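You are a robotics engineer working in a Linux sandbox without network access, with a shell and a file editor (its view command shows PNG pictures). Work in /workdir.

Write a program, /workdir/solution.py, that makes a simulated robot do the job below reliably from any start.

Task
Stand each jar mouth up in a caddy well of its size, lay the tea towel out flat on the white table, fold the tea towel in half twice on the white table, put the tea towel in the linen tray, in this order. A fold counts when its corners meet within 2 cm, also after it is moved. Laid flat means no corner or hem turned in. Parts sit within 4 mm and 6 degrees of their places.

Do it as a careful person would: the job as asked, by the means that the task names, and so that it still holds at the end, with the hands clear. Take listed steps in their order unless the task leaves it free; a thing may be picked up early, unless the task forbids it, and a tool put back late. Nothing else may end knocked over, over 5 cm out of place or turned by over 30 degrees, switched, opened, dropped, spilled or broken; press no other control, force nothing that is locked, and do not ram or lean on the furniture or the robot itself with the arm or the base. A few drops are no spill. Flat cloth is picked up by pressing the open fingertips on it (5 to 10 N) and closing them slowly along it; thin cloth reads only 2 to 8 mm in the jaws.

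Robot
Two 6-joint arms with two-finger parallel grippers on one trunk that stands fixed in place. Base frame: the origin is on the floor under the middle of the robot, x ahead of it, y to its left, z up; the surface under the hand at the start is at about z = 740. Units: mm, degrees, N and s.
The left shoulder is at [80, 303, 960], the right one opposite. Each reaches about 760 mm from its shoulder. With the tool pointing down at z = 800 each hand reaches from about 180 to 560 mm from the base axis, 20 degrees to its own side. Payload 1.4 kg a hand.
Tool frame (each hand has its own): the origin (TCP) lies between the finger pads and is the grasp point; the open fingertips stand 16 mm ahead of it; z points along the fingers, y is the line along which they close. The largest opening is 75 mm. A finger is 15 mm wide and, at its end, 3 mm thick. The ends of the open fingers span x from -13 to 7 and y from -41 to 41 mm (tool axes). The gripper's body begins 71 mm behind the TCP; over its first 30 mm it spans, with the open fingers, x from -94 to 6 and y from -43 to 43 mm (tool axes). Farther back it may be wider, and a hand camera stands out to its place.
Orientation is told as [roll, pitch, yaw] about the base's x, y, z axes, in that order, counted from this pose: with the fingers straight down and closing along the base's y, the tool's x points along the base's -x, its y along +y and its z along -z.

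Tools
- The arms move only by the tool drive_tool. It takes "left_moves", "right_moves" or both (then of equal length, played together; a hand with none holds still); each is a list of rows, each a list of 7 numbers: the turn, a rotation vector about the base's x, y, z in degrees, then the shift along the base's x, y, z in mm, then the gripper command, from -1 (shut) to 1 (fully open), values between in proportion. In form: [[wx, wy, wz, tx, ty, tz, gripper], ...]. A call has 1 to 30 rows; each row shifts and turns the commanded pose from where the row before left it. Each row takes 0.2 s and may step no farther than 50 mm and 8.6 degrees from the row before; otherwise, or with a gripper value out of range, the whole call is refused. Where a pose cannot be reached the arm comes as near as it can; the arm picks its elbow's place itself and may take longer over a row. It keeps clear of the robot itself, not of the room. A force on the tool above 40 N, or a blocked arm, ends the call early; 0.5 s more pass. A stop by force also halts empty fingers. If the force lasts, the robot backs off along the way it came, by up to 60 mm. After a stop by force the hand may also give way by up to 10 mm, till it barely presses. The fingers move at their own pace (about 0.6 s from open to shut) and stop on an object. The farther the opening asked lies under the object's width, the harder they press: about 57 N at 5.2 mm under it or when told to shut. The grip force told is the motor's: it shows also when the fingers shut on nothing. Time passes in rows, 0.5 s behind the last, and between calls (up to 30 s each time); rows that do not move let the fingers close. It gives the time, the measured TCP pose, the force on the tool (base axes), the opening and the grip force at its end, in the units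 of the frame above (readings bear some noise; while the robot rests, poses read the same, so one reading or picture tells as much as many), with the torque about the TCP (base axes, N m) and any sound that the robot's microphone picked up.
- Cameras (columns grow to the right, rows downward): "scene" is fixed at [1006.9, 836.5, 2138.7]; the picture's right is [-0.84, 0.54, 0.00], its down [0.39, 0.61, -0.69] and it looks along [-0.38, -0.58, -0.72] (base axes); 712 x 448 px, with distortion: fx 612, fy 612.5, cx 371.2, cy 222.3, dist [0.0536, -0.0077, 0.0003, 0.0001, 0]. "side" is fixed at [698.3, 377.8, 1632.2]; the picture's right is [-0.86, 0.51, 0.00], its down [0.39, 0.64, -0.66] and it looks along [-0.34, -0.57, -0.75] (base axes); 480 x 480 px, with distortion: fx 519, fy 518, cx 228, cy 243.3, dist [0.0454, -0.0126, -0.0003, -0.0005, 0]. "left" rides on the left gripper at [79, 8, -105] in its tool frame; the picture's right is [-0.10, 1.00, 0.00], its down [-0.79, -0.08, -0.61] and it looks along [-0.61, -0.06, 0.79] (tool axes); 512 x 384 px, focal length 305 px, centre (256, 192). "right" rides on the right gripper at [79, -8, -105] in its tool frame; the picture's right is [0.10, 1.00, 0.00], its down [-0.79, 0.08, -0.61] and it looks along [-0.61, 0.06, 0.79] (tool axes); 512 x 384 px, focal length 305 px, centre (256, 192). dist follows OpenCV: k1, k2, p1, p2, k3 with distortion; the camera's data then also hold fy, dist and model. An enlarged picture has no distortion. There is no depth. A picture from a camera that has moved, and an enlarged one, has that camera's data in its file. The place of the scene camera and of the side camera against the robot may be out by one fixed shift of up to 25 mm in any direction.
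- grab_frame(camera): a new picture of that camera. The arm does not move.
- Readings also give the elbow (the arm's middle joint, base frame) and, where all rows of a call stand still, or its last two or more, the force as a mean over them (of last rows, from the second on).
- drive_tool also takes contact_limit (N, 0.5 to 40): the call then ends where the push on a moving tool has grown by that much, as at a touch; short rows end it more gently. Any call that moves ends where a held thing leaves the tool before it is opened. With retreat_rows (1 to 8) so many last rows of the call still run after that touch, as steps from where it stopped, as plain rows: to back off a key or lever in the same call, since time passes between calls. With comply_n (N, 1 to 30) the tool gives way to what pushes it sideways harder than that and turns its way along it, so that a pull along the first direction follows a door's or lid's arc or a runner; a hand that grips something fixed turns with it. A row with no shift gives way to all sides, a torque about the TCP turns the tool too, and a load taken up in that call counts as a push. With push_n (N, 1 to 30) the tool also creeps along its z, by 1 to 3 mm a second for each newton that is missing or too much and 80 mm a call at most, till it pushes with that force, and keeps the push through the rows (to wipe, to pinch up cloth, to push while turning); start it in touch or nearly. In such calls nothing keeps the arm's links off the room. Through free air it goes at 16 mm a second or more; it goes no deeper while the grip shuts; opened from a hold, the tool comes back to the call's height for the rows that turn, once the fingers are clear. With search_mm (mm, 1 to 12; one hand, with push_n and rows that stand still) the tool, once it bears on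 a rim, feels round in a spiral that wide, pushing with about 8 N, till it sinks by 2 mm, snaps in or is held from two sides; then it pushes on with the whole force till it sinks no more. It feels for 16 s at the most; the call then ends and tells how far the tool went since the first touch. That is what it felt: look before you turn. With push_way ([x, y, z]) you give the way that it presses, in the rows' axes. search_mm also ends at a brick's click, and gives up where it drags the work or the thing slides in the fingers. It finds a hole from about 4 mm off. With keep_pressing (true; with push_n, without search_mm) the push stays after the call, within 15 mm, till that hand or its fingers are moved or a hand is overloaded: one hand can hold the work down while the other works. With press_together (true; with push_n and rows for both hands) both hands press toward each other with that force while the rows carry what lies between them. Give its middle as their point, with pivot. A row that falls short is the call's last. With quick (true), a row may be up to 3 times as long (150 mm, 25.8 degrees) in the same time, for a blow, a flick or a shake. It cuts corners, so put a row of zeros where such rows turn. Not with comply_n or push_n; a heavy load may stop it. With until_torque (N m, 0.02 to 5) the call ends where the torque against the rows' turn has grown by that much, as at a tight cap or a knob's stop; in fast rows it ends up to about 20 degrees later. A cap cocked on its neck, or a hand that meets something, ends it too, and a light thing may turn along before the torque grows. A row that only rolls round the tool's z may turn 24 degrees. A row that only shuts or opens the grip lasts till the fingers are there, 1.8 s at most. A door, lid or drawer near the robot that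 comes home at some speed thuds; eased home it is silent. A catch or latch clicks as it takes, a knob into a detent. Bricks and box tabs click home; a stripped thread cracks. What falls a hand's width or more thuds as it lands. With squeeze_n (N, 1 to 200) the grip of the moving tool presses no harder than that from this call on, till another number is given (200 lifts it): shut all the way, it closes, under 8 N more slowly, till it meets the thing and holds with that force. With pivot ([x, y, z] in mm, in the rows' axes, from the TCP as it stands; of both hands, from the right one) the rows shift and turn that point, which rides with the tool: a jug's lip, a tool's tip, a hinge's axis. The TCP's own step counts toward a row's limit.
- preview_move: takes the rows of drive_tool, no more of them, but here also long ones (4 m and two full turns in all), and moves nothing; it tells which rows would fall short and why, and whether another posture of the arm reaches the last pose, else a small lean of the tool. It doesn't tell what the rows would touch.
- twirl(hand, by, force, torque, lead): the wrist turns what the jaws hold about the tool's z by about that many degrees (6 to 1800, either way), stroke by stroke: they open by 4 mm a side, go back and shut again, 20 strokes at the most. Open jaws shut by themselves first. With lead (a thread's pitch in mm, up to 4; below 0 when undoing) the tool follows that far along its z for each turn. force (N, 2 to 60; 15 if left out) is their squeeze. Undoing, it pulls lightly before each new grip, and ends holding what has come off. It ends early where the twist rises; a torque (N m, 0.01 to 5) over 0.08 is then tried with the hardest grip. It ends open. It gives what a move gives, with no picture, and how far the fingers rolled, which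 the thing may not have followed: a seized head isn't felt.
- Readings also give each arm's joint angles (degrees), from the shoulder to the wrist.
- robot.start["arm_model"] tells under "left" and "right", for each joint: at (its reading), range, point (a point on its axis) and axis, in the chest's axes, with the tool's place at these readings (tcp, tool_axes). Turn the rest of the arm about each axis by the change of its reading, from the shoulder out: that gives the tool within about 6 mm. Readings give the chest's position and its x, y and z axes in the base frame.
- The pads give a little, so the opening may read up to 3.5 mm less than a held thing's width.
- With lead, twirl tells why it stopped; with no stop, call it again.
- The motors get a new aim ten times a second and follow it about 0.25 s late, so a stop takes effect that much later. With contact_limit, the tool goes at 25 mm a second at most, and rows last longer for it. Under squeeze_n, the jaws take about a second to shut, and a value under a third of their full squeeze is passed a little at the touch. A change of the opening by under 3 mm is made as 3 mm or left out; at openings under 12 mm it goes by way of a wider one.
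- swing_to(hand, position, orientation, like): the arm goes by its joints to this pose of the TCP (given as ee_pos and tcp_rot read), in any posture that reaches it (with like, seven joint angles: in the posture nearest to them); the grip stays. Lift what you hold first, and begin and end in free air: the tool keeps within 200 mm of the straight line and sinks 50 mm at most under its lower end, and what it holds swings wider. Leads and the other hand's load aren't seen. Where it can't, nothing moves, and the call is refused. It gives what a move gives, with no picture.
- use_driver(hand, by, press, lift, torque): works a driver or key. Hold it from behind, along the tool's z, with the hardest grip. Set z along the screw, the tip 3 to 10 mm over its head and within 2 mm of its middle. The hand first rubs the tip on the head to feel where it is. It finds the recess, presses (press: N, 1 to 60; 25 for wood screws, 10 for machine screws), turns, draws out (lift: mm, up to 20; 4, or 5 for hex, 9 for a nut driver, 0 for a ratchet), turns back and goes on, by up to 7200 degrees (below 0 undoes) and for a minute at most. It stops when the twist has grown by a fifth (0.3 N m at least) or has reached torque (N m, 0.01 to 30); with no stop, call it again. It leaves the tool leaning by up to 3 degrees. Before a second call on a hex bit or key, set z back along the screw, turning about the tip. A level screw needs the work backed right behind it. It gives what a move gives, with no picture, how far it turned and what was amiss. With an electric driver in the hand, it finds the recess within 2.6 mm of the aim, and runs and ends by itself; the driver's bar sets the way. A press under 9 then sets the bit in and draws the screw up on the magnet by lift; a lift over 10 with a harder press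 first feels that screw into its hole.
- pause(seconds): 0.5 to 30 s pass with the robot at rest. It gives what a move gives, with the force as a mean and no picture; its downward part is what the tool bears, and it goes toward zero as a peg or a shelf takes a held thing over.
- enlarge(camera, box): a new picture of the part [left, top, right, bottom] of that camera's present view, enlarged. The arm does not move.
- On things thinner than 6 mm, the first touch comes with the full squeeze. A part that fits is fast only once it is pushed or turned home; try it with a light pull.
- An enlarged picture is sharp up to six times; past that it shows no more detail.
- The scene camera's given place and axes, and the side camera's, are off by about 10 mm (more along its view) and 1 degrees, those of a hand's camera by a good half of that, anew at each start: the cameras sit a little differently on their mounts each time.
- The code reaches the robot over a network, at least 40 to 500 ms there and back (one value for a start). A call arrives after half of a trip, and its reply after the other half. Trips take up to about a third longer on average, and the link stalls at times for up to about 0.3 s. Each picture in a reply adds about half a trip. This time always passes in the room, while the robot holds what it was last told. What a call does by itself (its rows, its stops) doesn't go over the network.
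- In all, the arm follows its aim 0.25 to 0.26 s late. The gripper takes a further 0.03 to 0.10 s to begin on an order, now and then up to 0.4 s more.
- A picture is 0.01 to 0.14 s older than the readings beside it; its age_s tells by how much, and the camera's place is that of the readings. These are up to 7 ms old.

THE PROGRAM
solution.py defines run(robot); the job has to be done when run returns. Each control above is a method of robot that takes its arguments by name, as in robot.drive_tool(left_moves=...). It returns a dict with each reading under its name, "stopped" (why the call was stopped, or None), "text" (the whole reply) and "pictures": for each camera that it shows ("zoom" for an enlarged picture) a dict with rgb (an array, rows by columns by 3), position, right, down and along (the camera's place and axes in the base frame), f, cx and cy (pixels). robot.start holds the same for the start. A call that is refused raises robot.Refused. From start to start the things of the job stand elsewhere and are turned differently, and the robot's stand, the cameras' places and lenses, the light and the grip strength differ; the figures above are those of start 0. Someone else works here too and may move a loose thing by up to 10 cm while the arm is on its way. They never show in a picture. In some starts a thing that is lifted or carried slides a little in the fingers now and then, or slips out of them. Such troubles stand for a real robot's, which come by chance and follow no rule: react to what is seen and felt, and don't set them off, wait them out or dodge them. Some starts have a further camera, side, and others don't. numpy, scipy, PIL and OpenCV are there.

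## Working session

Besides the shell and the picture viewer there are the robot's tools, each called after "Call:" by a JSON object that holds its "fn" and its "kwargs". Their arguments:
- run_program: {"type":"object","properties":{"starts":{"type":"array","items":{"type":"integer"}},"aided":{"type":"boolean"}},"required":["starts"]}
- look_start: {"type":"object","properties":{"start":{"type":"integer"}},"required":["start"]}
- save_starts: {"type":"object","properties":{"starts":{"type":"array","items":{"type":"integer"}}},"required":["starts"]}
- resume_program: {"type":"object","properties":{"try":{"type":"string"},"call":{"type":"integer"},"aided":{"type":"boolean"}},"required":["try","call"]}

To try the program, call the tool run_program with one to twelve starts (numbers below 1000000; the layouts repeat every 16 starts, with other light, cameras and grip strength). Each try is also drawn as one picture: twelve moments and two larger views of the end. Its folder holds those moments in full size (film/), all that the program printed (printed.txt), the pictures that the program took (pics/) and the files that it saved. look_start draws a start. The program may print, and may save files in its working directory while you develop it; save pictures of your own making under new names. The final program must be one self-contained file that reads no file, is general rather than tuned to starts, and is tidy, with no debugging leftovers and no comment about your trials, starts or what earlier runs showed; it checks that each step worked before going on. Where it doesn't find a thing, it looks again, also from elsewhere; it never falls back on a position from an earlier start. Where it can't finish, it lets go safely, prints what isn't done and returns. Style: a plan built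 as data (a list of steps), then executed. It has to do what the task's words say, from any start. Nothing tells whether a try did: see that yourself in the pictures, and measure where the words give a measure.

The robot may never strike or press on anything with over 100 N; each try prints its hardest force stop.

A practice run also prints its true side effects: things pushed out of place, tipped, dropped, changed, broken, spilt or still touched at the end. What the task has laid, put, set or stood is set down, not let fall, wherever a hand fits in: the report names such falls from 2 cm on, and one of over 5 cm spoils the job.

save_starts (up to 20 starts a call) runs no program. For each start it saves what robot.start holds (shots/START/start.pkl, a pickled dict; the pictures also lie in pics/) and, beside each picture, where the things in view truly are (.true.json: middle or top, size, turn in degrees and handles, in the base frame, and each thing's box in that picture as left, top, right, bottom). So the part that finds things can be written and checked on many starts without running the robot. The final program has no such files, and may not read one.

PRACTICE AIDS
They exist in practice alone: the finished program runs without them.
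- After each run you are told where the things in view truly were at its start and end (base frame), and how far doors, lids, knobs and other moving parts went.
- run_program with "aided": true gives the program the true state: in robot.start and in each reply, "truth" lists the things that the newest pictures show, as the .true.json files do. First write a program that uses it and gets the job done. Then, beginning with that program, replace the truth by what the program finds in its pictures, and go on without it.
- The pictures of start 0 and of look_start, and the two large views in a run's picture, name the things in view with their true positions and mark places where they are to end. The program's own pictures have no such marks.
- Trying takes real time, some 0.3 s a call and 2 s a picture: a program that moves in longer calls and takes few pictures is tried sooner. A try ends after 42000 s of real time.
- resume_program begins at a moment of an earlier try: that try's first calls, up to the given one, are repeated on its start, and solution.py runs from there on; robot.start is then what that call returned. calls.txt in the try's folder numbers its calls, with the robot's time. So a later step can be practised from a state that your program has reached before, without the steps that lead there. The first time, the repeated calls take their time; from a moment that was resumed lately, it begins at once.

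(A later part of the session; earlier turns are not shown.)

View /workdir/view/a.png

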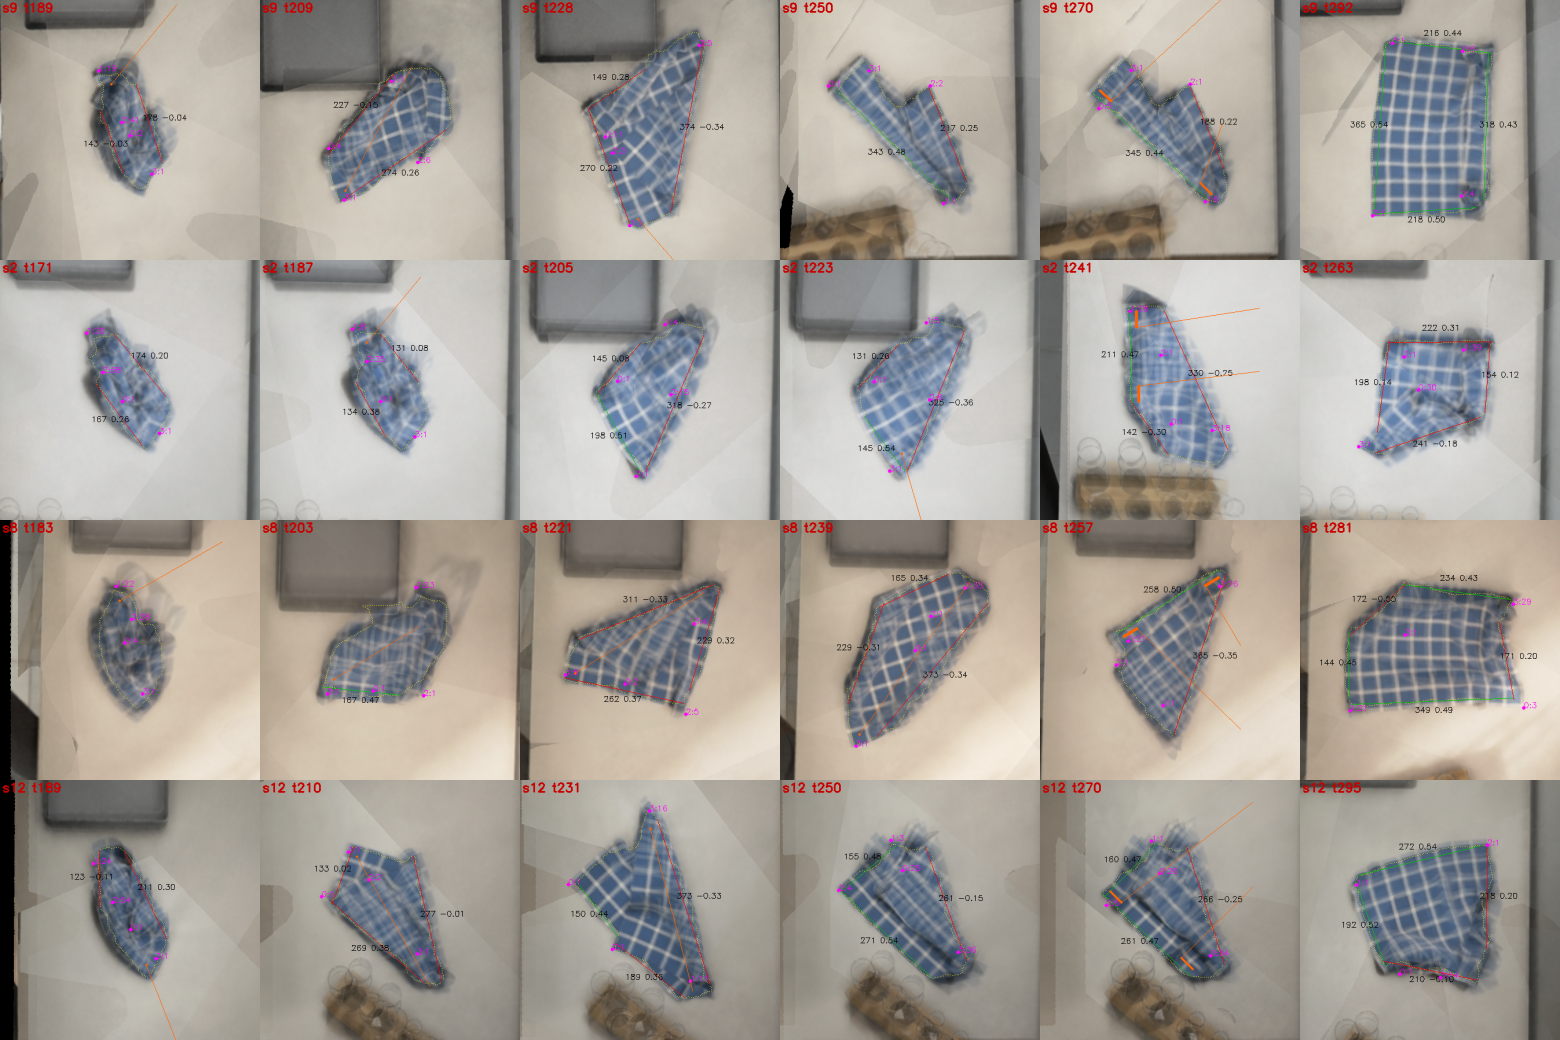

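```bash
cd /workdir
rm view/a.png; python3 dev/mont.py 4 300 runs/010_start9/pics/{319_left,320_right,324_left,325_right,330_left,332_right,333_zoom,334_side}.png
```

```text
(no output)
```

View /workdir/view/a.png

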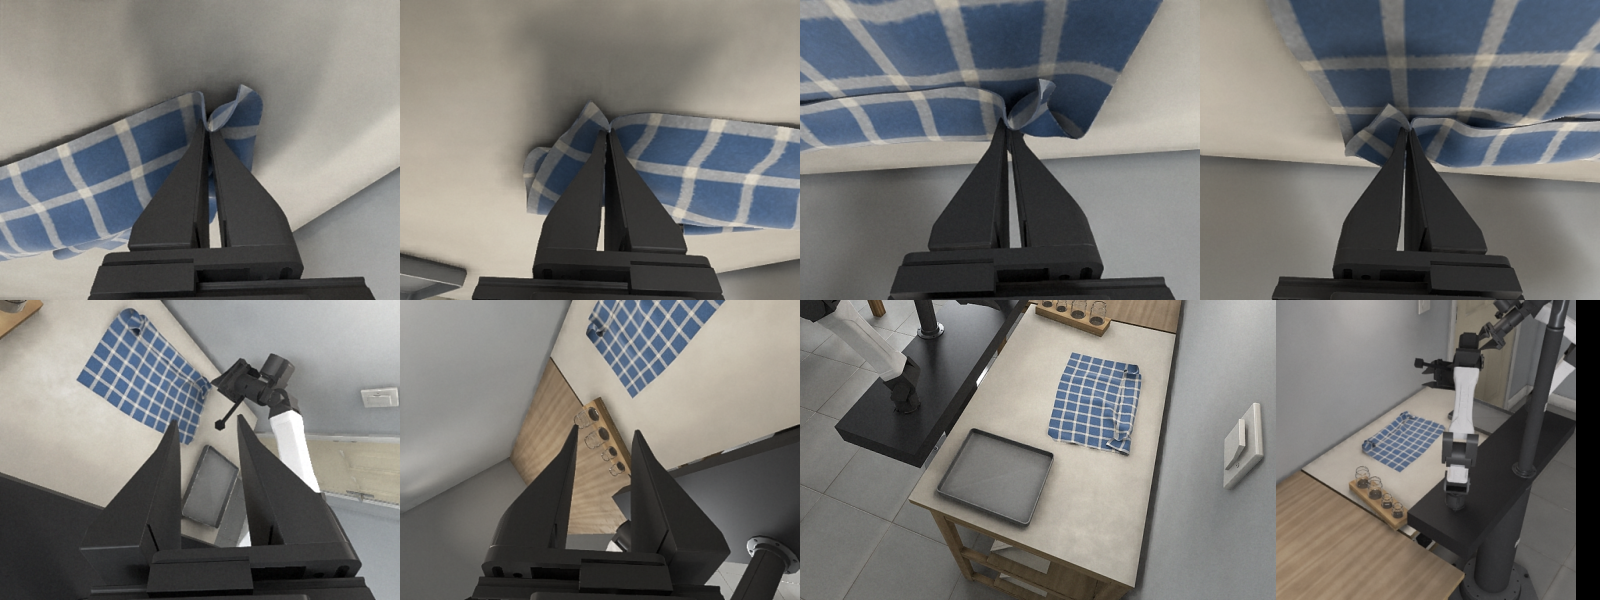

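```bash
cd /workdir; cat > dev/t26.py <<'E'
from lg import *
from sol import *
run=sys.argv[1]
for s in map(int,sys.argv[2:]):
    st,known=pickle.load(open(f'runs/{run}_start{s}/survey.pk','rb')); L=load(f'{run}_start{s}',False)
    for i,(n,k,r) in enumerate(L):
        if k.get('squeeze_n')==100:
            for a in st.arms:
                if a.name+'_moves' in k:
                    o=[]
                    for j in (-2,-1,0,1):
                        a.take(L[i+j][2]); o.append((a.tip,a.force[2],a.width))
                    t=a.pose[1]
                    print(s,i,a.name[0],'r%.0f lean%.0f lvl%.1f'%(norm((a.tip-a.base)[:2]),np.arccos(-t[2,2])/DEG,np.arcsin(t[2,1])/DEG),'z',np.array([x[0][2]-740 for x in o]).round(),'slide',(o[1][0]-o[0][0])[:2].round(),'F',np.array([x[1] for x in o]).round(),'w',o[2][2],o[3][2],'FAIL' if o[3][2]<.4 else '')
E
python3 dev/t26.py 010 1 2 9 12 8 | sed 's/  */ /g'; python3 dev/seq.py 010 6 0 1 11
```

```text
1 180 r r484 lean21 lvl-1.0 z [13. 3. 3. 3.] slide [2. 0.] F [ 1. 10. 12. 12.] w 0.0 0.0 FAIL
1 197 r r480 lean20 lvl1.4 z [13. 3. 3. 3.] slide [ 0. -2.] F [-1. 11. 12. 12.] w 4.3 4.3 
1 218 l r507 lean19 lvl-0.2 z [14. -2. -3. -3.] slide [-3. 3.] F [ 0. 12. 12. 11.] w 0.0 0.0 FAIL
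1 234 l r512 lean20 lvl-1.0 z [12. -2. -3. -3.] slide [-5. 2.] F [ 1. 10. 11. 11.] w 0.0 0.0 FAIL
1 251 r r596 lean30 lvl-1.0 z [11. -2. -2. -2.] slide [ 1. -0.] F [-1. 9. 10. 10.] w 6.2 6.2 
2 177 r r457 lean21 lvl1.2 z [14. 7. 6. 6.] slide [2. 1.] F [ 1. 13. 14. 14.] w 0.0 0.0 FAIL
2 192 r r460 lean21 lvl2.0 z [14. 5. 5. 5.] slide [2. 2.] F [ 2. 11. 11. 12.] w 2.9 2.9 
2 212 l r525 lean21 lvl0.4 z [14. -1. -1. -1.] slide [ 1. -4.] F [ 1. 9. 9. 10.] w 5.5 5.5 
2 212 r r421 lean11 lvl-1.1 z [13. 4. 4. 4.] slide [2. 0.] F [ 2. 10. 10. 11.] w 0.0 0.0 FAIL
2 228 l r529 lean20 lvl-0.5 z [15. -2. -1. -1.] slide [0. 1.] F [ 2. 12. 12. 12.] w 1.7 1.7 
2 247 l r358 lean10 lvl-0.0 z [13. -0. -0. -0.] slide [-1. -2.] F [ 1. 10. 13. 11.] w 2.6 2.6 
2 247 r r404 lean12 lvl-0.6 z [12. 3. 3. 3.] slide [1. 0.] F [ 1. 11. 12. 13.] w 1.9 1.9 
9 196 r r381 lean21 lvl1.1 z [13. 4. 3. 3.] slide [1. 3.] F [ 0. 15. 16. 16.] w 7.7 7.7 
9 215 r r430 lean21 lvl-0.1 z [13. 2. 3. 3.] slide [-0. 0.] F [ 2. 15. 12. 13.] w 2.2 2.2 
9 236 l r416 lean21 lvl-0.4 z [14. 1. 0. 0.] slide [-5. 2.] F [-2. 13. 14. 14.] w 6.4 6.4 
9 259 l r524 lean21 lvl1.9 z [14. -0. -1. -1.] slide [5. 1.] F [ 2. 7. 9. 10.] w 0.7 0.7 
9 259 r r487 lean10 lvl-2.7 z [13. 4. 2. 2.] slide [0. 2.] F [ 1. 13. 12. 11.] w 0.0 0.0 FAIL
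9 276 l r515 lean10 lvl1.6 z [16. -2. -2. -2.] slide [-4. -0.] F [ 0. 12. 12. 12.] w 2.1 2.1 
9 276 r r499 lean10 lvl-0.0 z [13. 1. 1. 1.] slide [ 2. -2.] F [ 1. 11. 10. 10.] w 2.2 2.2 
12 197 l r444 lean20 lvl0.4 z [15. 1. 1. 1.] slide [-4. 1.] F [-0. 11. 12. 13.] w 2.6 2.6 
12 218 l r411 lean10 lvl-1.1 z [16. 0. -0. -0.] slide [-11. 4.] F [-1. 11. 12. 12.] w 2.2 2.2 
12 237 l r510 lean20 lvl0.3 z [14. 1. 1. 1.] slide [-4. 3.] F [ 1. 13. 12. 12.] w 2.2 2.2 
12 259 l r407 lean11 lvl1.8 z [19. -2. -2. -2.] slide [-13. 1.] F [-1. 10. 12. 13.] w 0.0 0.0 FAIL
12 259 r r488 lean3 lvl-3.3 z [12. 0. 0. 0.] slide [-3. -1.] F [-0. 10. 11. 11.] w 0.0 0.0 FAIL
12 279 l r402 lean11 lvl1.5 z [24. -2. -2. -2.] slide [-20. 7.] F [-1. 10. 12. 12.] w 2.2 2.2 
12 279 r r504 lean1 lvl-0.7 z [13. 1. 1. 1.] slide [4. 4.] F [1. 8. 8. 9.] w 7.8 7.8 
8 188 r r338 lean11 lvl0.6 z [15. 4. 5. 5.] slide [ 0. -0.] F [ 2. 15. 16. 16.] w 7.3 7.3 
8 208 r r373 lean21 lvl0.5 z [13. 3. 3. 3.] slide [3. 1.] F [ 2. 14. 16. 14.] w 6.2 6.2 
8 226 r r327 lean10 lvl0.6 z [13. 3. 3. 3.] slide [-0. -2.] F [ 2. 15. 17. 17.] w 2.2 2.2 
8 244 r r477 lean21 lvl0.5 z [14. 5. 5. 5.] slide [0. 2.] F [ 1. 15. 13. 14.] w 2.8 2.8 
8 265 l r540 lean2 lvl1.3 z [14. 3. 2. 2.] slide [2. 2.] F [ 1. 10. 11. 11.] w 2.2 2.2 
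8 265 r r514 lean21 lvl-3.9 z [14. 2. 2. 2.] slide [-2. 3.] F [ 0. 10. 12. 11.] w 4.5 4.5 
```

View /workdir/view/a.png

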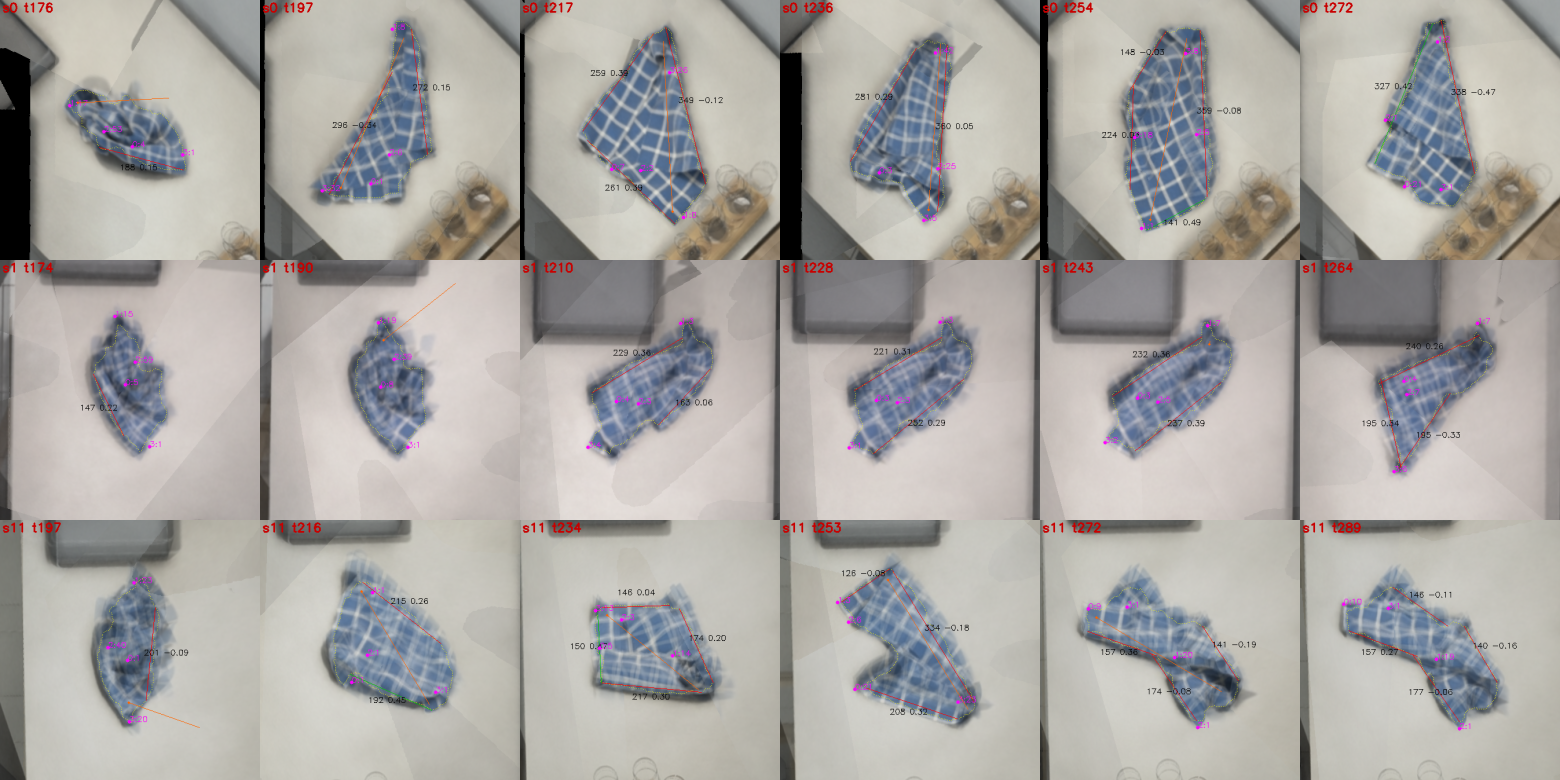

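```bash
cd /workdir
python3 - <<'E'
import sys; sys.path.insert(0,'dev')
from ed import *
sub('70_towel_see.py',("TOWEL_SIDE, CLOTH_Z = 340.0, TABLE_Z + 2","TOWEL_LENGTH, TOWEL_WIDTH, CLOTH_Z = 380.0, 300.0, TABLE_Z + 2\nTOWEL_AREA = TOWEL_LENGTH * TOWEL_WIDTH"),
("1.25 * TOWEL_SIDE","1.4 * TOWEL_LENGTH"),("TOWEL_SIDE ** 2","TOWEL_AREA"))
sub('/workdir/dev/tw.py',("TOWEL_SIDE**2","TOWEL_AREA"),("cv2.line(im,P(p.track[0]),P(p.track[0]+p.gather),(0,100,255),3)","u=p.arm.pose[1][:,1]*PINCH_OPENING/2; cv2.line(im,P(p.spot-u),P(p.spot+u),(0,100,255),3)"))
between('72_towel_haul.py','    """What one hand does','def canted','''    """What one hand does with the towel.

    The open fingers come down around `spot` and close at the first point of the track; they let go
    at its last point and then move on by `sweep`. `closing` is the heading along which they should
    close, at each point of the track.
    """
    arm: Arm
    spot: np.ndarray
    track: np.ndarray
    sweep: np.ndarray
    closing: np.ndarray
    strictness: float


''')
sub('72_towel_haul.py',("""        tips = np.vstack([pull.track[0] + HOVER * UP, pull.track, pull.track[-1] + HOVER * UP])
        tips[:2] += pull.gather / 2
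        yaws = np.pad(pull.hem, 1, mode="edge") + np.pi / 2
""","""        beyond = pull.track[-1] + pull.sweep
        tips = np.vstack([pull.spot + HOVER * UP, pull.spot, pull.track[1:], beyond, beyond + HOVER * UP])
        yaws = np.pad(pull.closing, (1, 2), mode="edge") + np.pi / 2
"""),("len(tips) - 2)","len(tips) - 3)"),
("position - tool[:, 1] * (tool[:, 1] @ pull.gather) / 2","position + tool[:, 1] * (tool[:, 1] @ (pull.track[0] - pull.spot))"),
("""        rig.send(aims, squeeze_n=100)
        rig.set_jaws(dict.fromkeys(aims, 0.0), squeeze_n=200)
""","        rig.send(aims, squeeze_n=100)\n"),
("path[SUBSTEPS + 2:-SUBSTEPS]","path[SUBSTEPS + 2:-2 * SUBSTEPS]"),("self.postures(-SUBSTEPS - 1)","self.postures(-2 * SUBSTEPS - 1)"),("path[-SUBSTEPS:]","path[-2 * SUBSTEPS:]"))
E
cat > dev/x_r1.py <<'E'
def hem_spread(st,tw,a,b,L,W,across=True):
    along=unit(b-a); inw=left_of(along); O=PINCH_OPENING
    spots=[a+22*along+(12+O/2)*inw,b-22*along+(12+O/2)*inw]; grips=[s+O/2*inw for s in spots]; span=norm(grips[0]-grips[1]); e=12+O
    outline=rectangle_outline(np.array([W/2+DRAG/2,L/2]),0,40,None,0).points-[DRAG/2,0,0]
    reaches={arm:np.array([[x,arm.side*(L/2-25)] for x in(W/2,-W/2,-W/2-DRAG+20)]) for arm in st.arms}
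    for cost,m,ax in best_places(st.room,outline,reaches,12):
        turn=wrap(bearing(ax[:,1])-bearing(along))
        if abs(turn)>120*DEG: continue
        tr=laying_track(np.mean(grips,0),m+(W/2-e)*ax[:,0],ax[:,0],W-e+10); sh=np.interp(np.arange(len(tr)),[1,4],[0,1]); hh=bearing(along)+turn*sh; ap=heading(hh)*(span/2+4*sh)[:,None]
        yield cost,[Pull(st.arms[0],spots[1],tr+ap,35*ax[:,0]+4*UP,hh+np.pi/2,3),Pull(st.arms[1],spots[0],tr-ap,35*ax[:,0]+4*UP,hh+np.pi/2,3)]
def experiment(robot):
    global PINCH_OPENING,PINCH_FORCE
    st=restore(robot,'/workdir/runs/010_start9/t292.pk'); trace_towel(robot,st); PINCH_OPENING=40
    tw=see_towel(st)
    for k in range(3):
        a,b,al=tw.hems()[0]
        try: best_haul(st,hem_spread(st,tw,a,b,380,300),2).run(); break
        except Trouble: say([x.width for x in st.arms]); st.let_go(); tw=see_towel(st)
    tw=see_towel(st); save(st,'flat')
    q=tw.corners(); arm=st.arms[0]; rig=st.rig; st.park(st.arms[1]); rng=np.random.default_rng(1)
    k=np.argmax(((q+np.roll(q,-1,0))/2)[:,1]); along=unit(q[(k+1)%4]-q[k]); inw=left_of(along)
    n=0
    for inset,slant,O,F,slow in [(i,s,O,F,sl) for O,F,sl in((34,6,1),(34,2,1),(49,4,0),(24,4,1)) for i,s in((8+O/2,90),(O/2-6,90),(14,0),(70,0),(70,0))]:
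        n+=1; p=q[k]+along*(25+(n*67)%250)+inw*(inset+rng.uniform(-8,8)*(inset>50))
        yaw=bearing(p-arm.base)+wrap(bearing(along)+slant*DEG+np.pi/2-bearing(p-arm.base),np.pi); ls=np.arange(-40,41,5)*DEG
        J=arm.reach_tip(p+30*UP,attitude(yaw,ls)); ok=(arm.slack(J)>0)&(st.clearance(arm,arm.reach_tip(p,attitude(yaw,ls)),O)>5)
        if not ok.any(): say('skip',inset,slant); continue
        T=attitude(yaw,ls[ok][abs(ls[ok]).argmin()]); G=lambda z:arm.reach_tip(p+z*UP,T)
        arm.opening=O; st.travel(arm,G(30)); rig.follow({arm:[G(12)]},.4); rig.settle({arm:G(12)},3,tries=2); rig.follow({arm:[G(-3)]},.15,F,rest=2); f=arm.force[2]
        rig.set_jaws({arm:0},squeeze_n=100 if slow else 200); w=arm.width; rig.follow({arm:[G(22)]},.4); st.look(st.cameras['left'])
        say('TRIAL',n,'inset',inset,'slant',slant,'O',O,'F',F,f,'slow',slow,'w',w,arm.width,arm.grip_force)
        rig.set_jaws({arm:O},squeeze_n=200); rig.follow({arm:[G(45)]},.6)
    tw=see_towel(st)
E
python3 build.py x_r1.py
```

```text
2435 lines
```

Call:
{"fn": "resume_program", "kwargs": {"try": "010_start9", "call": 292, "aided": true}}

```text
start 9: the program ran to its end; ended at 574 s after 6 calls; force stops 0; side effects: none; picture: runs/011_start9/film.png
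truly, at the start (base frame, mm): jar caddy middle [341.0, 380.0, 757.0], turned -100.0 degrees; small washed jar middle [348.0, 146.0, 773.0], turned -1.0 degrees; small washed jar middle [639.0, 257.0, 773.0], turned -112.0 degrees; large washed jar middle [497.0, 218.0, 787.0], turned 13.0 degrees; large washed jar middle [301.0, 229.0, 787.0], turned -15.0 degrees; tea towel middle [419.0, -26.0, 761.0], its own corners [[428.0, -3.0, 743.0], [353.0, -140.0, 756.0], [407.0, -29.0, 787.0], [479.0, 79.0, 741.0]], 23% lying open; white table top [442.0, -35.0, 740.0], turned 90.0 degrees; tray top [342.0, -355.0, 744.0], turned -90.0 degrees; linen tray middle [342.0, -355.0, 752.0], turned -90.0 degrees
truly, at the end (base frame, mm): jar caddy middle [340.0, 381.0, 757.0], turned -101.0 degrees; small washed jar middle [233.0, 400.0, 783.0], turned 33.0 degrees; small washed jar middle [292.0, 389.0, 783.0], turned -24.0 degrees; large washed jar middle [362.0, 377.0, 797.0], turned 22.0 degrees; large washed jar middle [439.0, 362.0, 797.0], turned 50.0 degrees; tea towel middle [546.0, 6.0, 743.0], its own corners [[593.0, -156.0, 746.0], [586.0, 156.0, 744.0], [395.0, 196.0, 741.0], [442.0, -176.0, 741.0]], 77% lying open; white table top [442.0, -35.0, 740.0], turned 90.0 degrees; tray top [342.0, -355.0, 744.0], turned -90.0 degrees
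```

```bash
cd /workdir; cat runs/011_start9/out.txt | cut -c1-200; tail -n 3 runs/011_start9/calls.txt
```

```text
[6 573s r19 c6] see_towel ('t006', 'area 0.75 seen 1.00', 'sides', array([379., 224., 341., 253.]), 'true', array([312., 195., 375., 152.]), array([6., 4., 1., 1.]), 'err', array([50., 65.,  9., 23.])
Traceback (most recent call last):
  File "solution.py", line 2340, in run
    try: experiment(SPY)
         ~~~~~~~~~~^^^^^
  File "solution.py", line 2418, in experiment
    try: best_haul(st,hem_spread(st,tw,a,b,380,300),2).run(); break
         ^^^^^^^^^^^^^^^^^^^^^^^^^^^^^^^^^^^^^^^^^^^^^^^^^
AttributeError: 'NoneType' object has no attribute 'run'

[6 573s r25 c11] END maxrss 279
296 573.2 s grab_frame
297 573.3 s enlarge
298 573.5 s grab_frame
```

```bash
cd /workdir; cat > dev/t27.py <<'E'
from lg import *
import sol
from sol import *
exec(open('dev/jr.py').read()); exec(open('dev/tw.py').read()); exec(open('dev/x_r1.py').read())
st,known=pickle.load(open('runs/010_start9/t292.pk','rb')); V=logviews('011_start9',st); tw=Towel(st.room,list(V.values())); a,b,al=tw.hems()[0]; print(a,b,al)
cs=sol.cheapest_sequence
def f(costs,axes,w):
    r=cs(costs,axes,w); print('   ',np.array([c.min() for c in costs]).round(1),'\n',(r[1]/DEG).round().astype(int).T) if f.n<3 else 0; f.n+=1; return r
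f.n=0
sol.cheapest_sequence=f
for c,p in hem_spread(st,tw,a,b,380,300):
    h=Haul(st,p); print(round(c,1),show_haul(h),p[0].track[4])
E
python3 dev/t27.py
```

```text
[398.35 182.95 740.  ] [ 420.35 -175.65  740.  ] 0.5662493414158231
    [0.  0.4 0.  0.  0.  0.  0.  0.  0.  0.1 0.5 0.1 0.1] 
 [[180 180 180 180 180 180 180 180 180 180 180 180 180]
 [  0   0   0   0   0   0   0   0   0   0   0   0   0]
 [ 40  30  40  40  30  30  30  30  30  30  30  30  40]
 [  0   0   0   0   0   0   0   0   0 -15 -15 -15 -15]]
    [ 3.  19.5  0.5  0.5  0.4  0.4  0.2  0.1  0.1  0.6  3.2  0.6  0.1] 
 [[  0   0   0   0   0   0   0   0   0   0   0   0   0]
 [-45 -30 -30 -30 -30 -30 -30 -30 -30 -30 -30 -30 -30]
 [ 70  40  50  60  70  70  60  50  40  40  30  30  30]
 [  0   0 -45 -45 -45 -45 -30 -30 -15   0  15  15   0]]
    [ 0.7 14.2  0.2  0.1  0.1  0.1  0.1  0.   0.   0.1  0.8  0.2  0.1] 
 [[180 180 180 180 180 180 180 180 180 180 180 180 180]
 [  0 -15   0   0   0   0   0   0   0   0   0   0   0]
 [ 40  40  40  40  30  30  30  30  30  30  30  30  30]
 [  0   0   0   0   0   0   0   0   0 -15 -15 -30 -30]]
4.9 c1048.2 gap-48 l [ 464 -150]>[563 -43] r [445 163]>[240 -43] [ 563.52  265.31 1014.  ]
6.2 c2059.7 gap-67 l [ 464 -150]>[259  84] r [445 163]>[582  84] [ 259.02 -224.99 1014.  ]
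6.5 c1049.2 gap-48 l [ 464 -150]>[649  16] r [445 163]>[345 -93] [ 543.65  307.31 1014.  ]
6.9 c1049.0 gap-48 l [ 464 -150]>[ 582 -103] r [445 163]>[ 259 -103] [ 582.6   205.01 1014.  ]
```

```bash
cd /workdir; python3 - <<'E'
import sys; sys.path.insert(0,'dev')
from ed import *
between('74_towel_steps.py','def hem_grips','def trails','''def spreads(station, spots, gather, span, size, strictness):
    """Ways to pinch the towel at two spots, lift it and lay it down with the held line leading.

    The cloth lies to the left of the line from the first spot to the second, and keeps that side.
    It is expected to have this size, along the line and across it, with the hands `span` apart.
    """
    along, half, options = unit(spots[1] - spots[0]), np.array(size[::-1]) / 2, []
    hang, start_span = size[1] - SPOT_INSET - gather, norm(spots[1] - spots[0])
    outline = rectangle_outline(half + [DRAG / 2, 0], 0, 40, None, 0).points - [DRAG / 2, 0, 0]
    for arms in itertools.permutations(station.arms):
        reaches = {arm: np.array([[x, side * (half[1] - 25)] for x in (half[0], -half[0], 20 - half[0] - DRAG)])
                   for arm, side in zip(arms, (-1, 1))}
        pick = sum(3 * np.exp(-reach_margin(station.room, arm, spot) / 15) for arm, spot in zip(arms, spots))
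        for cost, middle, axes in best_places(station.room, outline, reaches, 5):
            way, turn = axes[:, 0], wrap(bearing(axes[:, 1]) - bearing(along))
            track = laying_track(spots.mean(axis=0) + gather * left_of(along), middle + (hang - half[0]) * way, way, hang)
            share = np.interp(np.arange(len(track)), [1, TOP], [0, 1])
            line = bearing(along) + turn * share
            apart = heading(line) * np.where(np.arange(len(track)) > TOP, span, start_span)[:, None] / 2
            crossed = (heading(line) @ unit(arms[0].base - arms[1].base)).max()
            options.append((pick + cost + abs(turn) + np.exp(5 * crossed), [
                Pull(arm, spot, track + side * apart, SWEEP * way + 4 * UP, line + np.pi / 2, strictness)
                for arm, spot, side in zip(arms, spots, (-1, 1))]))
    return sorted(options, key=lambda option: option[0])


def spot_near(towel, point):
    """The nearest place at which both open fingertips come down on the cloth."""
    inner = towel.points[towel.depth(towel.points) > PINCH_OPENING / 2 + 3]
    return inner[norm(inner - point).argmin()]


def hem_spreads(station, towel, start, end):
    along, length = unit(end - start), norm(end - start)
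    spots = np.array([spot_near(towel, corner + SPOT_INSET * (left_of(along) + way * along))
                      for corner, way in ((start, 1), (end, -1))])
    size = (TOWEL_LENGTH, TOWEL_WIDTH) if length > TOWEL_WIDTH + 15 else (TOWEL_WIDTH, TOWEL_LENGTH)
    return spreads(station, spots, PINCH_OPENING / 2, norm(spots[1] - spots[0]) + 8, size, 3.0)


''')
between('74_towel_steps.py','def trails','def folding_track','')
sub('74_towel_steps.py',("""HEM_INSET, CORNER_INSET = 14.0, 8.0
GRIP_INSET = CORNER_INSET + PINCH_OPENING
DRAG = 45.0""","""SPOT_INSET, DRAG, SWEEP = PINCH_OPENING / 2 + 8, 45.0, 35.0"""))
sub('72_towel_haul.py',("PINCH_OPENING, PINCH_FORCE = 34.0, 6.0","PINCH_OPENING, PINCH_FORCE = 40.0, 4.0"),("SUBSTEPS = 6","SUBSTEPS, TOP = 6, 4"))
between('/workdir/dev/x_r1.py','def hem_spread','def experiment','')
sub('/workdir/dev/x_r1.py',("hem_spread(st,tw,a,b,380,300)","hem_spreads(st,tw,a,b)"))
sub('/workdir/dev/t27.py',("hem_spread(st,tw,a,b,380,300)","hem_spreads(st,tw,a,b)[:5]"),("f.n<3","f.n<2"))
E
python3 build.py x_r1.py; python3 dev/t27.py
```

```text
2412 lines
[398.35 182.95 740.  ] [ 420.35 -175.65  740.  ] 0.5662493414158231
    [0.  0.1 0.  0.  0.  0.1 0.1 0.  0.  0.  0.  0.  0. ] 
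 [[180 180 180 180 180 180 180 180 180 180 180 180 180]
 [  0   0   0   0   0   0   0   0   0   0   0   0   0]
 [ 10  10  10  10  10  10  10  10  10  10  10  10  10]
 [  0   0   0   0  15  30  30  15   0   0   0   0   0]]
    [0.  0.1 0.  0.  0.  0.1 0.1 0.  0.  0.  0.  0.  0. ] 
 [[  0   0   0   0   0   0   0   0   0   0   0   0   0]
 [  0   0   0   0   0   0   0   0   0   0   0   0   0]
 [ 10  10  10  20  20  20  10  10  10  10  10  10  10]
 [  0   0   0   0 -15 -30 -30 -15   0   0   0   0   0]]
2.7 c2.4 gap124 l [448 158]>[319 176] r [ 466 -145]>[ 319 -136] [ 616.27  172.27 1002.  ]
3.3 c2.7 gap66 l [448 158]>[348 251] r [ 466 -145]>[294 -56] [ 640.66  196.09 1002.  ]
3.9 c2.9 gap94 l [448 158]>[358 135] r [ 466 -145]>[ 358 -176] [ 655.65  131.66 1002.  ]
4.1 c2.5 gap86 l [448 158]>[278 136] r [ 466 -145]>[ 278 -175] [ 575.66  132.89 1002.  ]
5.1 c3.3 gap99 l [448 158]>[379 195] r [ 466 -145]>[ 379 -117] [ 676.56  191.35 1002.  ]
```

Call:
{"fn": "resume_program", "kwargs": {"try": "010_start9", "call": 292, "aided": true}}

```text
start 9: the program ran to its end; ended at 651 s after 40 calls; force stops 0; side effects: none; picture: runs/012_start9/film.png
truly, at the start (base frame, mm): jar caddy middle [341.0, 380.0, 757.0], turned -100.0 degrees; small washed jar middle [348.0, 146.0, 773.0], turned -1.0 degrees; small washed jar middle [639.0, 257.0, 773.0], turned -112.0 degrees; large washed jar middle [497.0, 218.0, 787.0], turned 13.0 degrees; large washed jar middle [301.0, 229.0, 787.0], turned -15.0 degrees; tea towel middle [419.0, -26.0, 761.0], its own corners [[428.0, -3.0, 743.0], [353.0, -140.0, 756.0], [407.0, -29.0, 787.0], [479.0, 79.0, 741.0]], 23% lying open; white table top [442.0, -35.0, 740.0], turned 90.0 degrees; tray top [342.0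, -355.0, 744.0], turned -90.0 degrees; linen tray middle [342.0, -355.0, 752.0], turned -90.0 degrees
truly, at the end (base frame, mm): jar caddy middle [340.0, 381.0, 757.0], turned -101.0 degrees; small washed jar middle [233.0, 400.0, 783.0], turned 33.0 degrees; small washed jar middle [292.0, 389.0, 783.0], turned -24.0 degrees; large washed jar middle [362.0, 377.0, 797.0], turned 22.0 degrees; large washed jar middle [439.0, 362.0, 797.0], turned 50.0 degrees; tea towel middle [434.0, 14.0, 742.0], its own corners [[582.0, -185.0, 744.0], [585.0, 198.0, 751.0], [313.0, 213.0, 741.0], [286.0, -152.0, 741.0]], 90% lying open; white table top [442.0, -35.0, 740.0], turned 90.0 degrees; tray top [342.0, -355.0, 744.0], turned -90.0 degrees; linen tray middle [342.0, -355.0, 752.0], turned -90.0 degrees
```

```bash
cd /workdir; dev/o.sh 012 9 zzz 200; python3 dev/seq.py 012 3 9
```

```text
== 9
[6 573s] see_towel ('t006', 'area 0.75 seen 1.00', 'sides', ([379., 225., 342., 251.]), 'true', ([312., 195., 375., 152.]), ([6., 4., 1., 1.]), 'err', ([51., 64., 9., 23.]), 0.77)
[17 602s] pinch ('c2.4 gap126 l [448 159]>[319 177] r [ 468 -146]>[ 319 -137]', [(2.5, ([-12., -1., -1.])), (2.1, ([-11., 2., 1.]))])
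[23 613s] carry [(2.3, ([ 3., -3., 2.])), (2.1, ([-0., 1., -0.]))]
[31 624s] see_towel ('t031', 'area 0.89 seen 1.00', 'sides', ([276., 377., 256., 377.]), 'true', ([384., 276., 366., 298.]), ([ 4., 11., 1., 1.]), 'err', ([16., 5., 14., 16.]), 0.91)
[31 624s] SAVED flat after call 31
Traceback (most recent call last):
 File "solution.py", line 2327, in run
 try: experiment(SPY)
 ~~~~~~~~~~^^^^^
 File "solution.py", line 2408, in experiment
 rig.set_jaws({arm:0},squeeze_n=100 if slow else 200); w=arm.width; rig.follow({arm:[G(22)]},.4); st.look(st.cameras['left'])
 ~~~~~~~~~~^^^^^^^^^^^^^^^^^^
 File "solution.py", line 354, in follow
 self.send(aims)
 ~~~~~~~~~^^^^^^
 File "solution.py", line 328, in send
 raise Trouble(f"a move fell short: {fault}")
sol.Trouble: a move fell short: stopped in row 6 (left hand): the held thing left the tool; the commanded pose is now the measured one

[40 651s] END maxrss 300
```

```bash
cd /workdir; ls runs/012_start9/pics | grep png | tr '\n' ' '; P=($(ls runs/012_start9/pics/*.png | tail -n 8)); python3 dev/mont.py 3 384 ${P[@]} runs/012_start9/t031.png; python3 - <<'E'
import sys; sys.path.insert(0,'dev')
from lg import *
for i,(n,k,r) in enumerate(load('012_start9',False)):
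    if i>33: print(i,n,r.get('time'),r.get('left_width'),r.get('left_grip_force'),r.get('left_ft_force'),r.get('left_ee_pos'))
E
```

```text
337_side.png 339_left.png 341_right.png 342_zoom.png 343_side.png 354_left.png 355_right.png 360_left.png 361_right.png 365_left.png 367_right.png 368_zoom.png 369_side.png 34 drive_tool 638.8 34.3 0.1 [0.3, -0.7, 1.1] [486.2, 177.7, 767.5]
35 drive_tool 639.8 34.3 0.1 [-3.8, 1.5, 0.5] [492.3, 178.8, 773.3]
36 drive_tool 640.8 34.3 0.0 [2.2, -1.0, 0.9] [489.1, 179.3, 772.1]
37 drive_tool 642.7 34.3 0.1 [2.4, -1.0, 11.7] [486.4, 180.1, 757.0]
38 drive_tool 648.5 0.0 28.5 [3.2, -0.2, 13.4] [485.7, 183.6, 756.8]
39 drive_tool 650.0 0.0 28.4 [0.0, 0.0, -1.8] [488.2, 176.2, 776.7]
40 swing_to 650.8 0.0 28.0 [0.8, 0.5, 0.3] [487.8, 176.9, 776.3]
```

View /workdir/view/a.png

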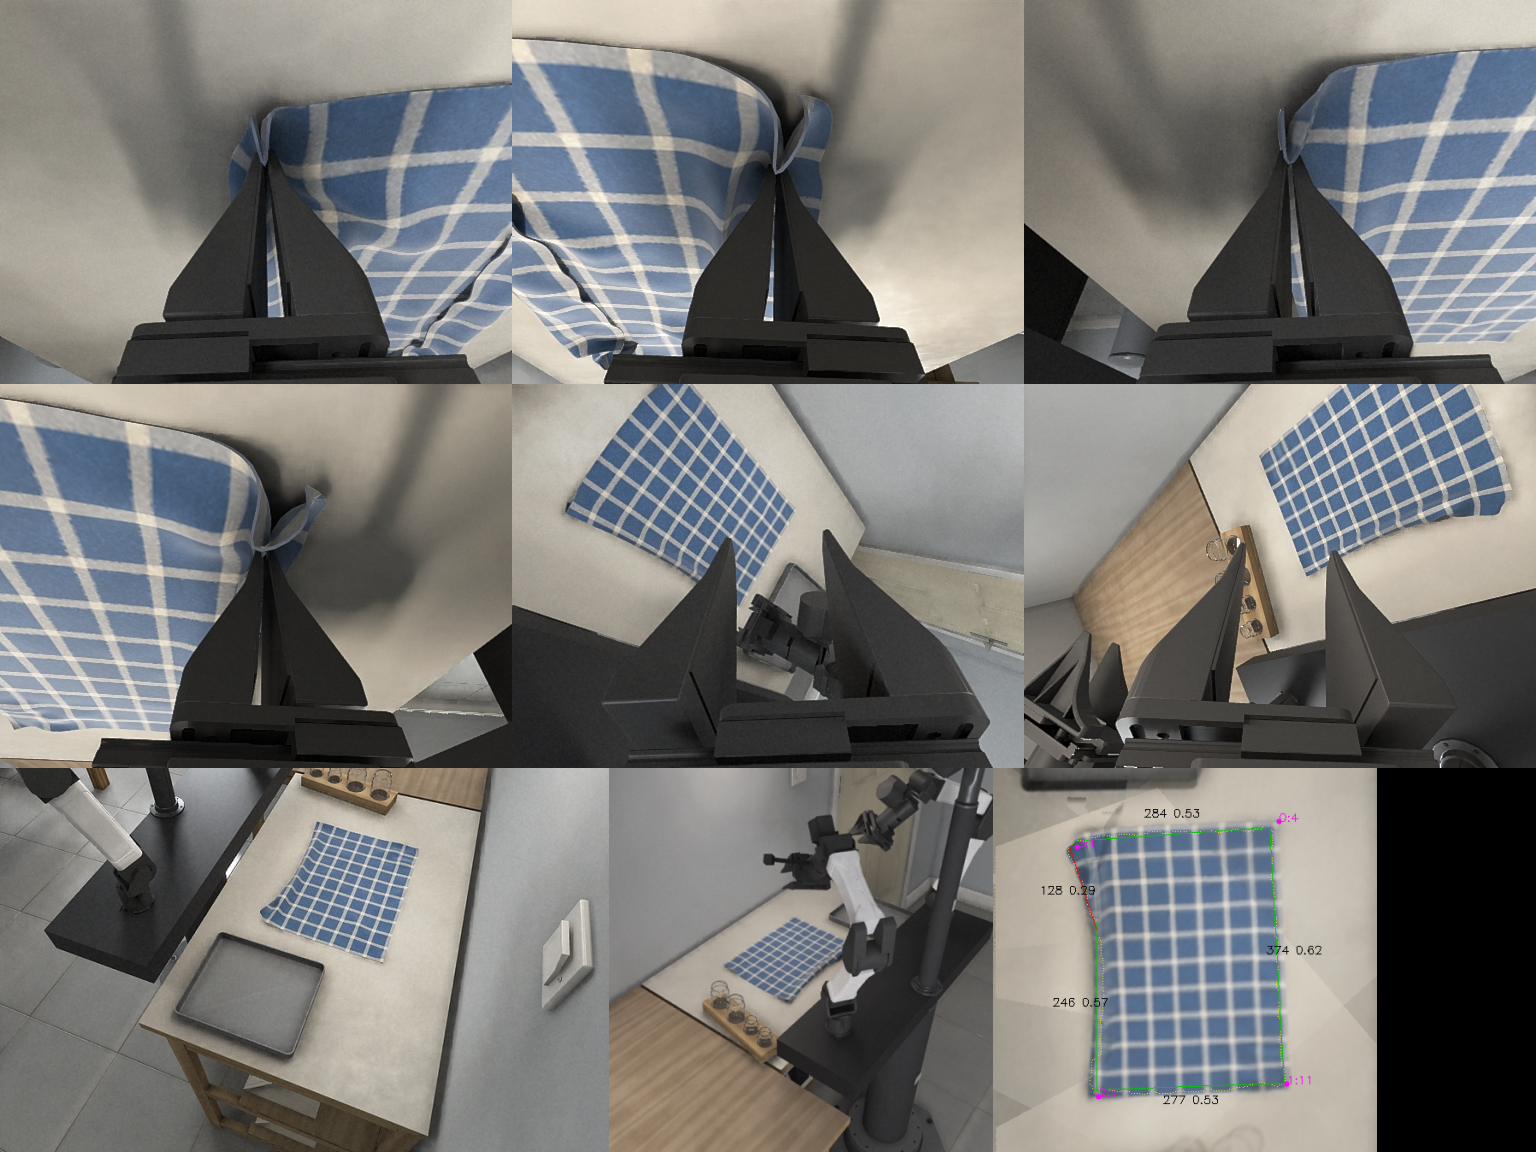

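```bash
cd /workdir
cat > dev/x_r2.py <<'E'
def experiment(robot):
    st=restore(robot,'/workdir/runs/010_start9/t292.pk'); rig=st.rig; ims=[]
    for n,(ang,O,ca,cb) in enumerate([(45,50,18,18),(0,50,30,10),(45,50,10,10),(0,50,18,10),(90,50,12,18),(45,60,30,30),(0,60,40,12),(45,40,14,14)]):
        c=at_height(towel_truth(st,robot),TABLE_Z); G={}; out={}
        for arm,k,j in((st.arms[0],2,3),(st.arms[1],3,2)):
            al=unit(c[j]-c[k]); inw=left_of(al)*arm.side; p=c[k]+ca*al+cb*inw; u=al*np.cos(ang*DEG)+inw*np.sin(ang*DEG); r=bearing(p-arm.base)
            yaw=r+wrap(bearing(u)+np.pi/2-r,np.pi); ls=np.arange(-40,41,5)*DEG
            ok=(arm.slack(arm.reach_tip(p+40*UP,attitude(yaw,ls)))>0)&(st.room.clearance(arm,arm.reach_tip(p,attitude(yaw,ls)),O)>5)
            T=attitude(yaw,ls[(abs(ls)+9*~ok).argmin()]); G[arm]=(p,T,-unit(inw+.2*al)); arm.opening=O
        at=lambda z,d=0:{a:a.reach_tip(p+z*UP+d*o,T) for a,(p,T,o) in G.items()}; go=lambda z,d=0,sp=.4,**k:rig.follow({a:[q] for a,q in at(z,d).items()},sp,**k)
        for a,q in at(40).items(): st.travel(a,q)
        go(12); rig.settle(at(12),2.5,tries=2); go(-3,sp=.15,press=2,rest=2); f=[a.force[2] for a in G]; e=[(a.tip-G[a][0]).round() for a in G]
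        shots=lambda:[st.look(st.cameras[a.name]).rgb[20:260,116:396,::-1] for a in G]
        row=shots(); w=None
        try:
            for a in G: a.opening=0
            rig.send({a:[a.aim] for a in G}); w=[(a.width,a.grip_force) for a in G]; go(35,6)
        except Trouble as t: say(t)
        row+=shots(); w2=[a.width for a in G]
        try: go(10,16)
        except Trouble as t: say(t)
        rig.set_jaws({a:O for a in G}); go(45,25); row+=shots(); c=towel_truth(st,robot)
        say('TRIAL',(ang,O,ca,cb),'F',f,e,'w',w,w2,'after',c[2:,2].round()-740,norm(c[2]-c[3]).round()); ims.append(np.hstack(row)); cv2.imwrite('trials.png',np.vstack(ims))
E
python3 build.py x_r2.py
```

```text
2412 lines
```

Call:
{"fn": "resume_program", "kwargs": {"try": "010_start9", "call": 292, "aided": true}}

```text
start 9: the program ran to its end; ended at 766 s after 132 calls; force stops 0; side effects: none; picture: runs/013_start9/film.png
truly, at the start (base frame, mm): jar caddy middle [341.0, 380.0, 757.0], turned -100.0 degrees; small washed jar middle [348.0, 146.0, 773.0], turned -1.0 degrees; small washed jar middle [639.0, 257.0, 773.0], turned -112.0 degrees; large washed jar middle [497.0, 218.0, 787.0], turned 13.0 degrees; large washed jar middle [301.0, 229.0, 787.0], turned -15.0 degrees; tea towel middle [419.0, -26.0, 761.0], its own corners [[428.0, -3.0, 743.0], [353.0, -140.0, 756.0], [407.0, -29.0, 787.0], [479.0, 79.0, 741.0]], 23% lying open; white table top [442.0, -35.0, 740.0], turned 90.0 degrees; tray top [342.0, -355.0, 744.0], turned -90.0 degrees; linen tray middle [342.0, -355.0, 752.0], turned -90.0 degrees
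truly, at the end (base frame, mm): jar caddy middle [340.0, 381.0, 757.0], turned -101.0 degrees; small washed jar middle [233.0, 400.0, 783.0], turned 33.0 degrees; small washed jar middle [292.0, 389.0, 783.0], turned -24.0 degrees; large washed jar middle [362.0, 377.0, 797.0], turned 22.0 degrees; large washed jar middle [439.0, 362.0, 797.0], turned 50.0 degrees; tea towel middle [397.0, -1.0, 743.0], its own corners [[480.0, -176.0, 742.0], [412.0, 150.0, 742.0], [234.0, 156.0, 741.0], [311.0, -180.0, 741.0]], 75% lying open; white table top [442.0, -35.0, 740.0], turned 90.0 degrees; tray top [342.0, -355.0, 744.0], turned -90.0 degrees; linen tray middle [342.0, -355.0, 752.0], turned -90.0 degrees; pipe lamp leaflet middle [437.0, -250.0, 543.0], turned -90.0 degrees
```

```bash
cd /workdir; dev/o.sh 013 9 zzz 220; python3 dev/mont.py 1 1500 runs/013_start9/trials.png
```

```text
== 9
[17 598s] TRIAL (45, 50, 18, 18) F [(8.0), (6.6)] [([-8., 1., -1.]), ([ 2., 1., -0.])] w [(2.0, 52.7), (1.0, 2.0)] [2.0, 0.7] after [1. 1.] 366.0
[34 621s] TRIAL (0, 50, 30, 10) F [(8.8), (8.1)] [([-2., 1., -1.]), ([-1., -0., 0.])] w [(2.7, 12.8), (2.1, 53.1)] [2.7, 2.1] after [1. 1.] 353.0
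[50 643s] TRIAL (45, 50, 10, 10) F [(7.7), (8.0)] [([-5., 1., -0.]), ([-1., 2., 0.])] w [(2.0, 52.6), (3.2, 15.3)] [2.0, 3.2] after [1. 1.] 355.0
[66 665s] TRIAL (0, 50, 18, 10) F [(9.8), (6.8)] [([-7., 2., 0.]), ([-5., -2., 0.])] w [(3.0, 10.7), (3.6, 8.9)] [2.9, 3.4] after [1. 1.] 343.0
[82 690s] TRIAL (90, 50, 12, 18) F [(9.6), (8.5)] [([-3., 4., -1.]), ([-4., -1., 1.])] w [(2.6, 43.0), (2.3, 10.5)] [2.3, 2.2] after [1. 1.] 339.0
[98 717s] TRIAL (45, 60, 30, 30) F [(11.5), (8.3)] [([-5., 0., 0.]), ([-2., -2., 0.])] w [(2.9, 6.1), (3.0, 14.4)] [2.0, 3.0] after [1. 1.] 343.0
[115 740s] TRIAL (0, 60, 40, 12) F [(9.0), (11.7)] [([-4., 2., 0.]), ([-3., -1., 1.])] w [(2.9, 9.7), (2.5, 52.9)] [2.7, 2.5] after [1. 1.] 330.0
[132 765s] TRIAL (45, 40, 14, 14) F [(12.4), (12.9)] [([-6., 5., 0.]), ([-4., -1., 1.])] w [(3.0, 14.8), (3.0, 11.9)] [2.9, 2.5] after [1. 1.] 345.0
[132 765s] END maxrss 122
```

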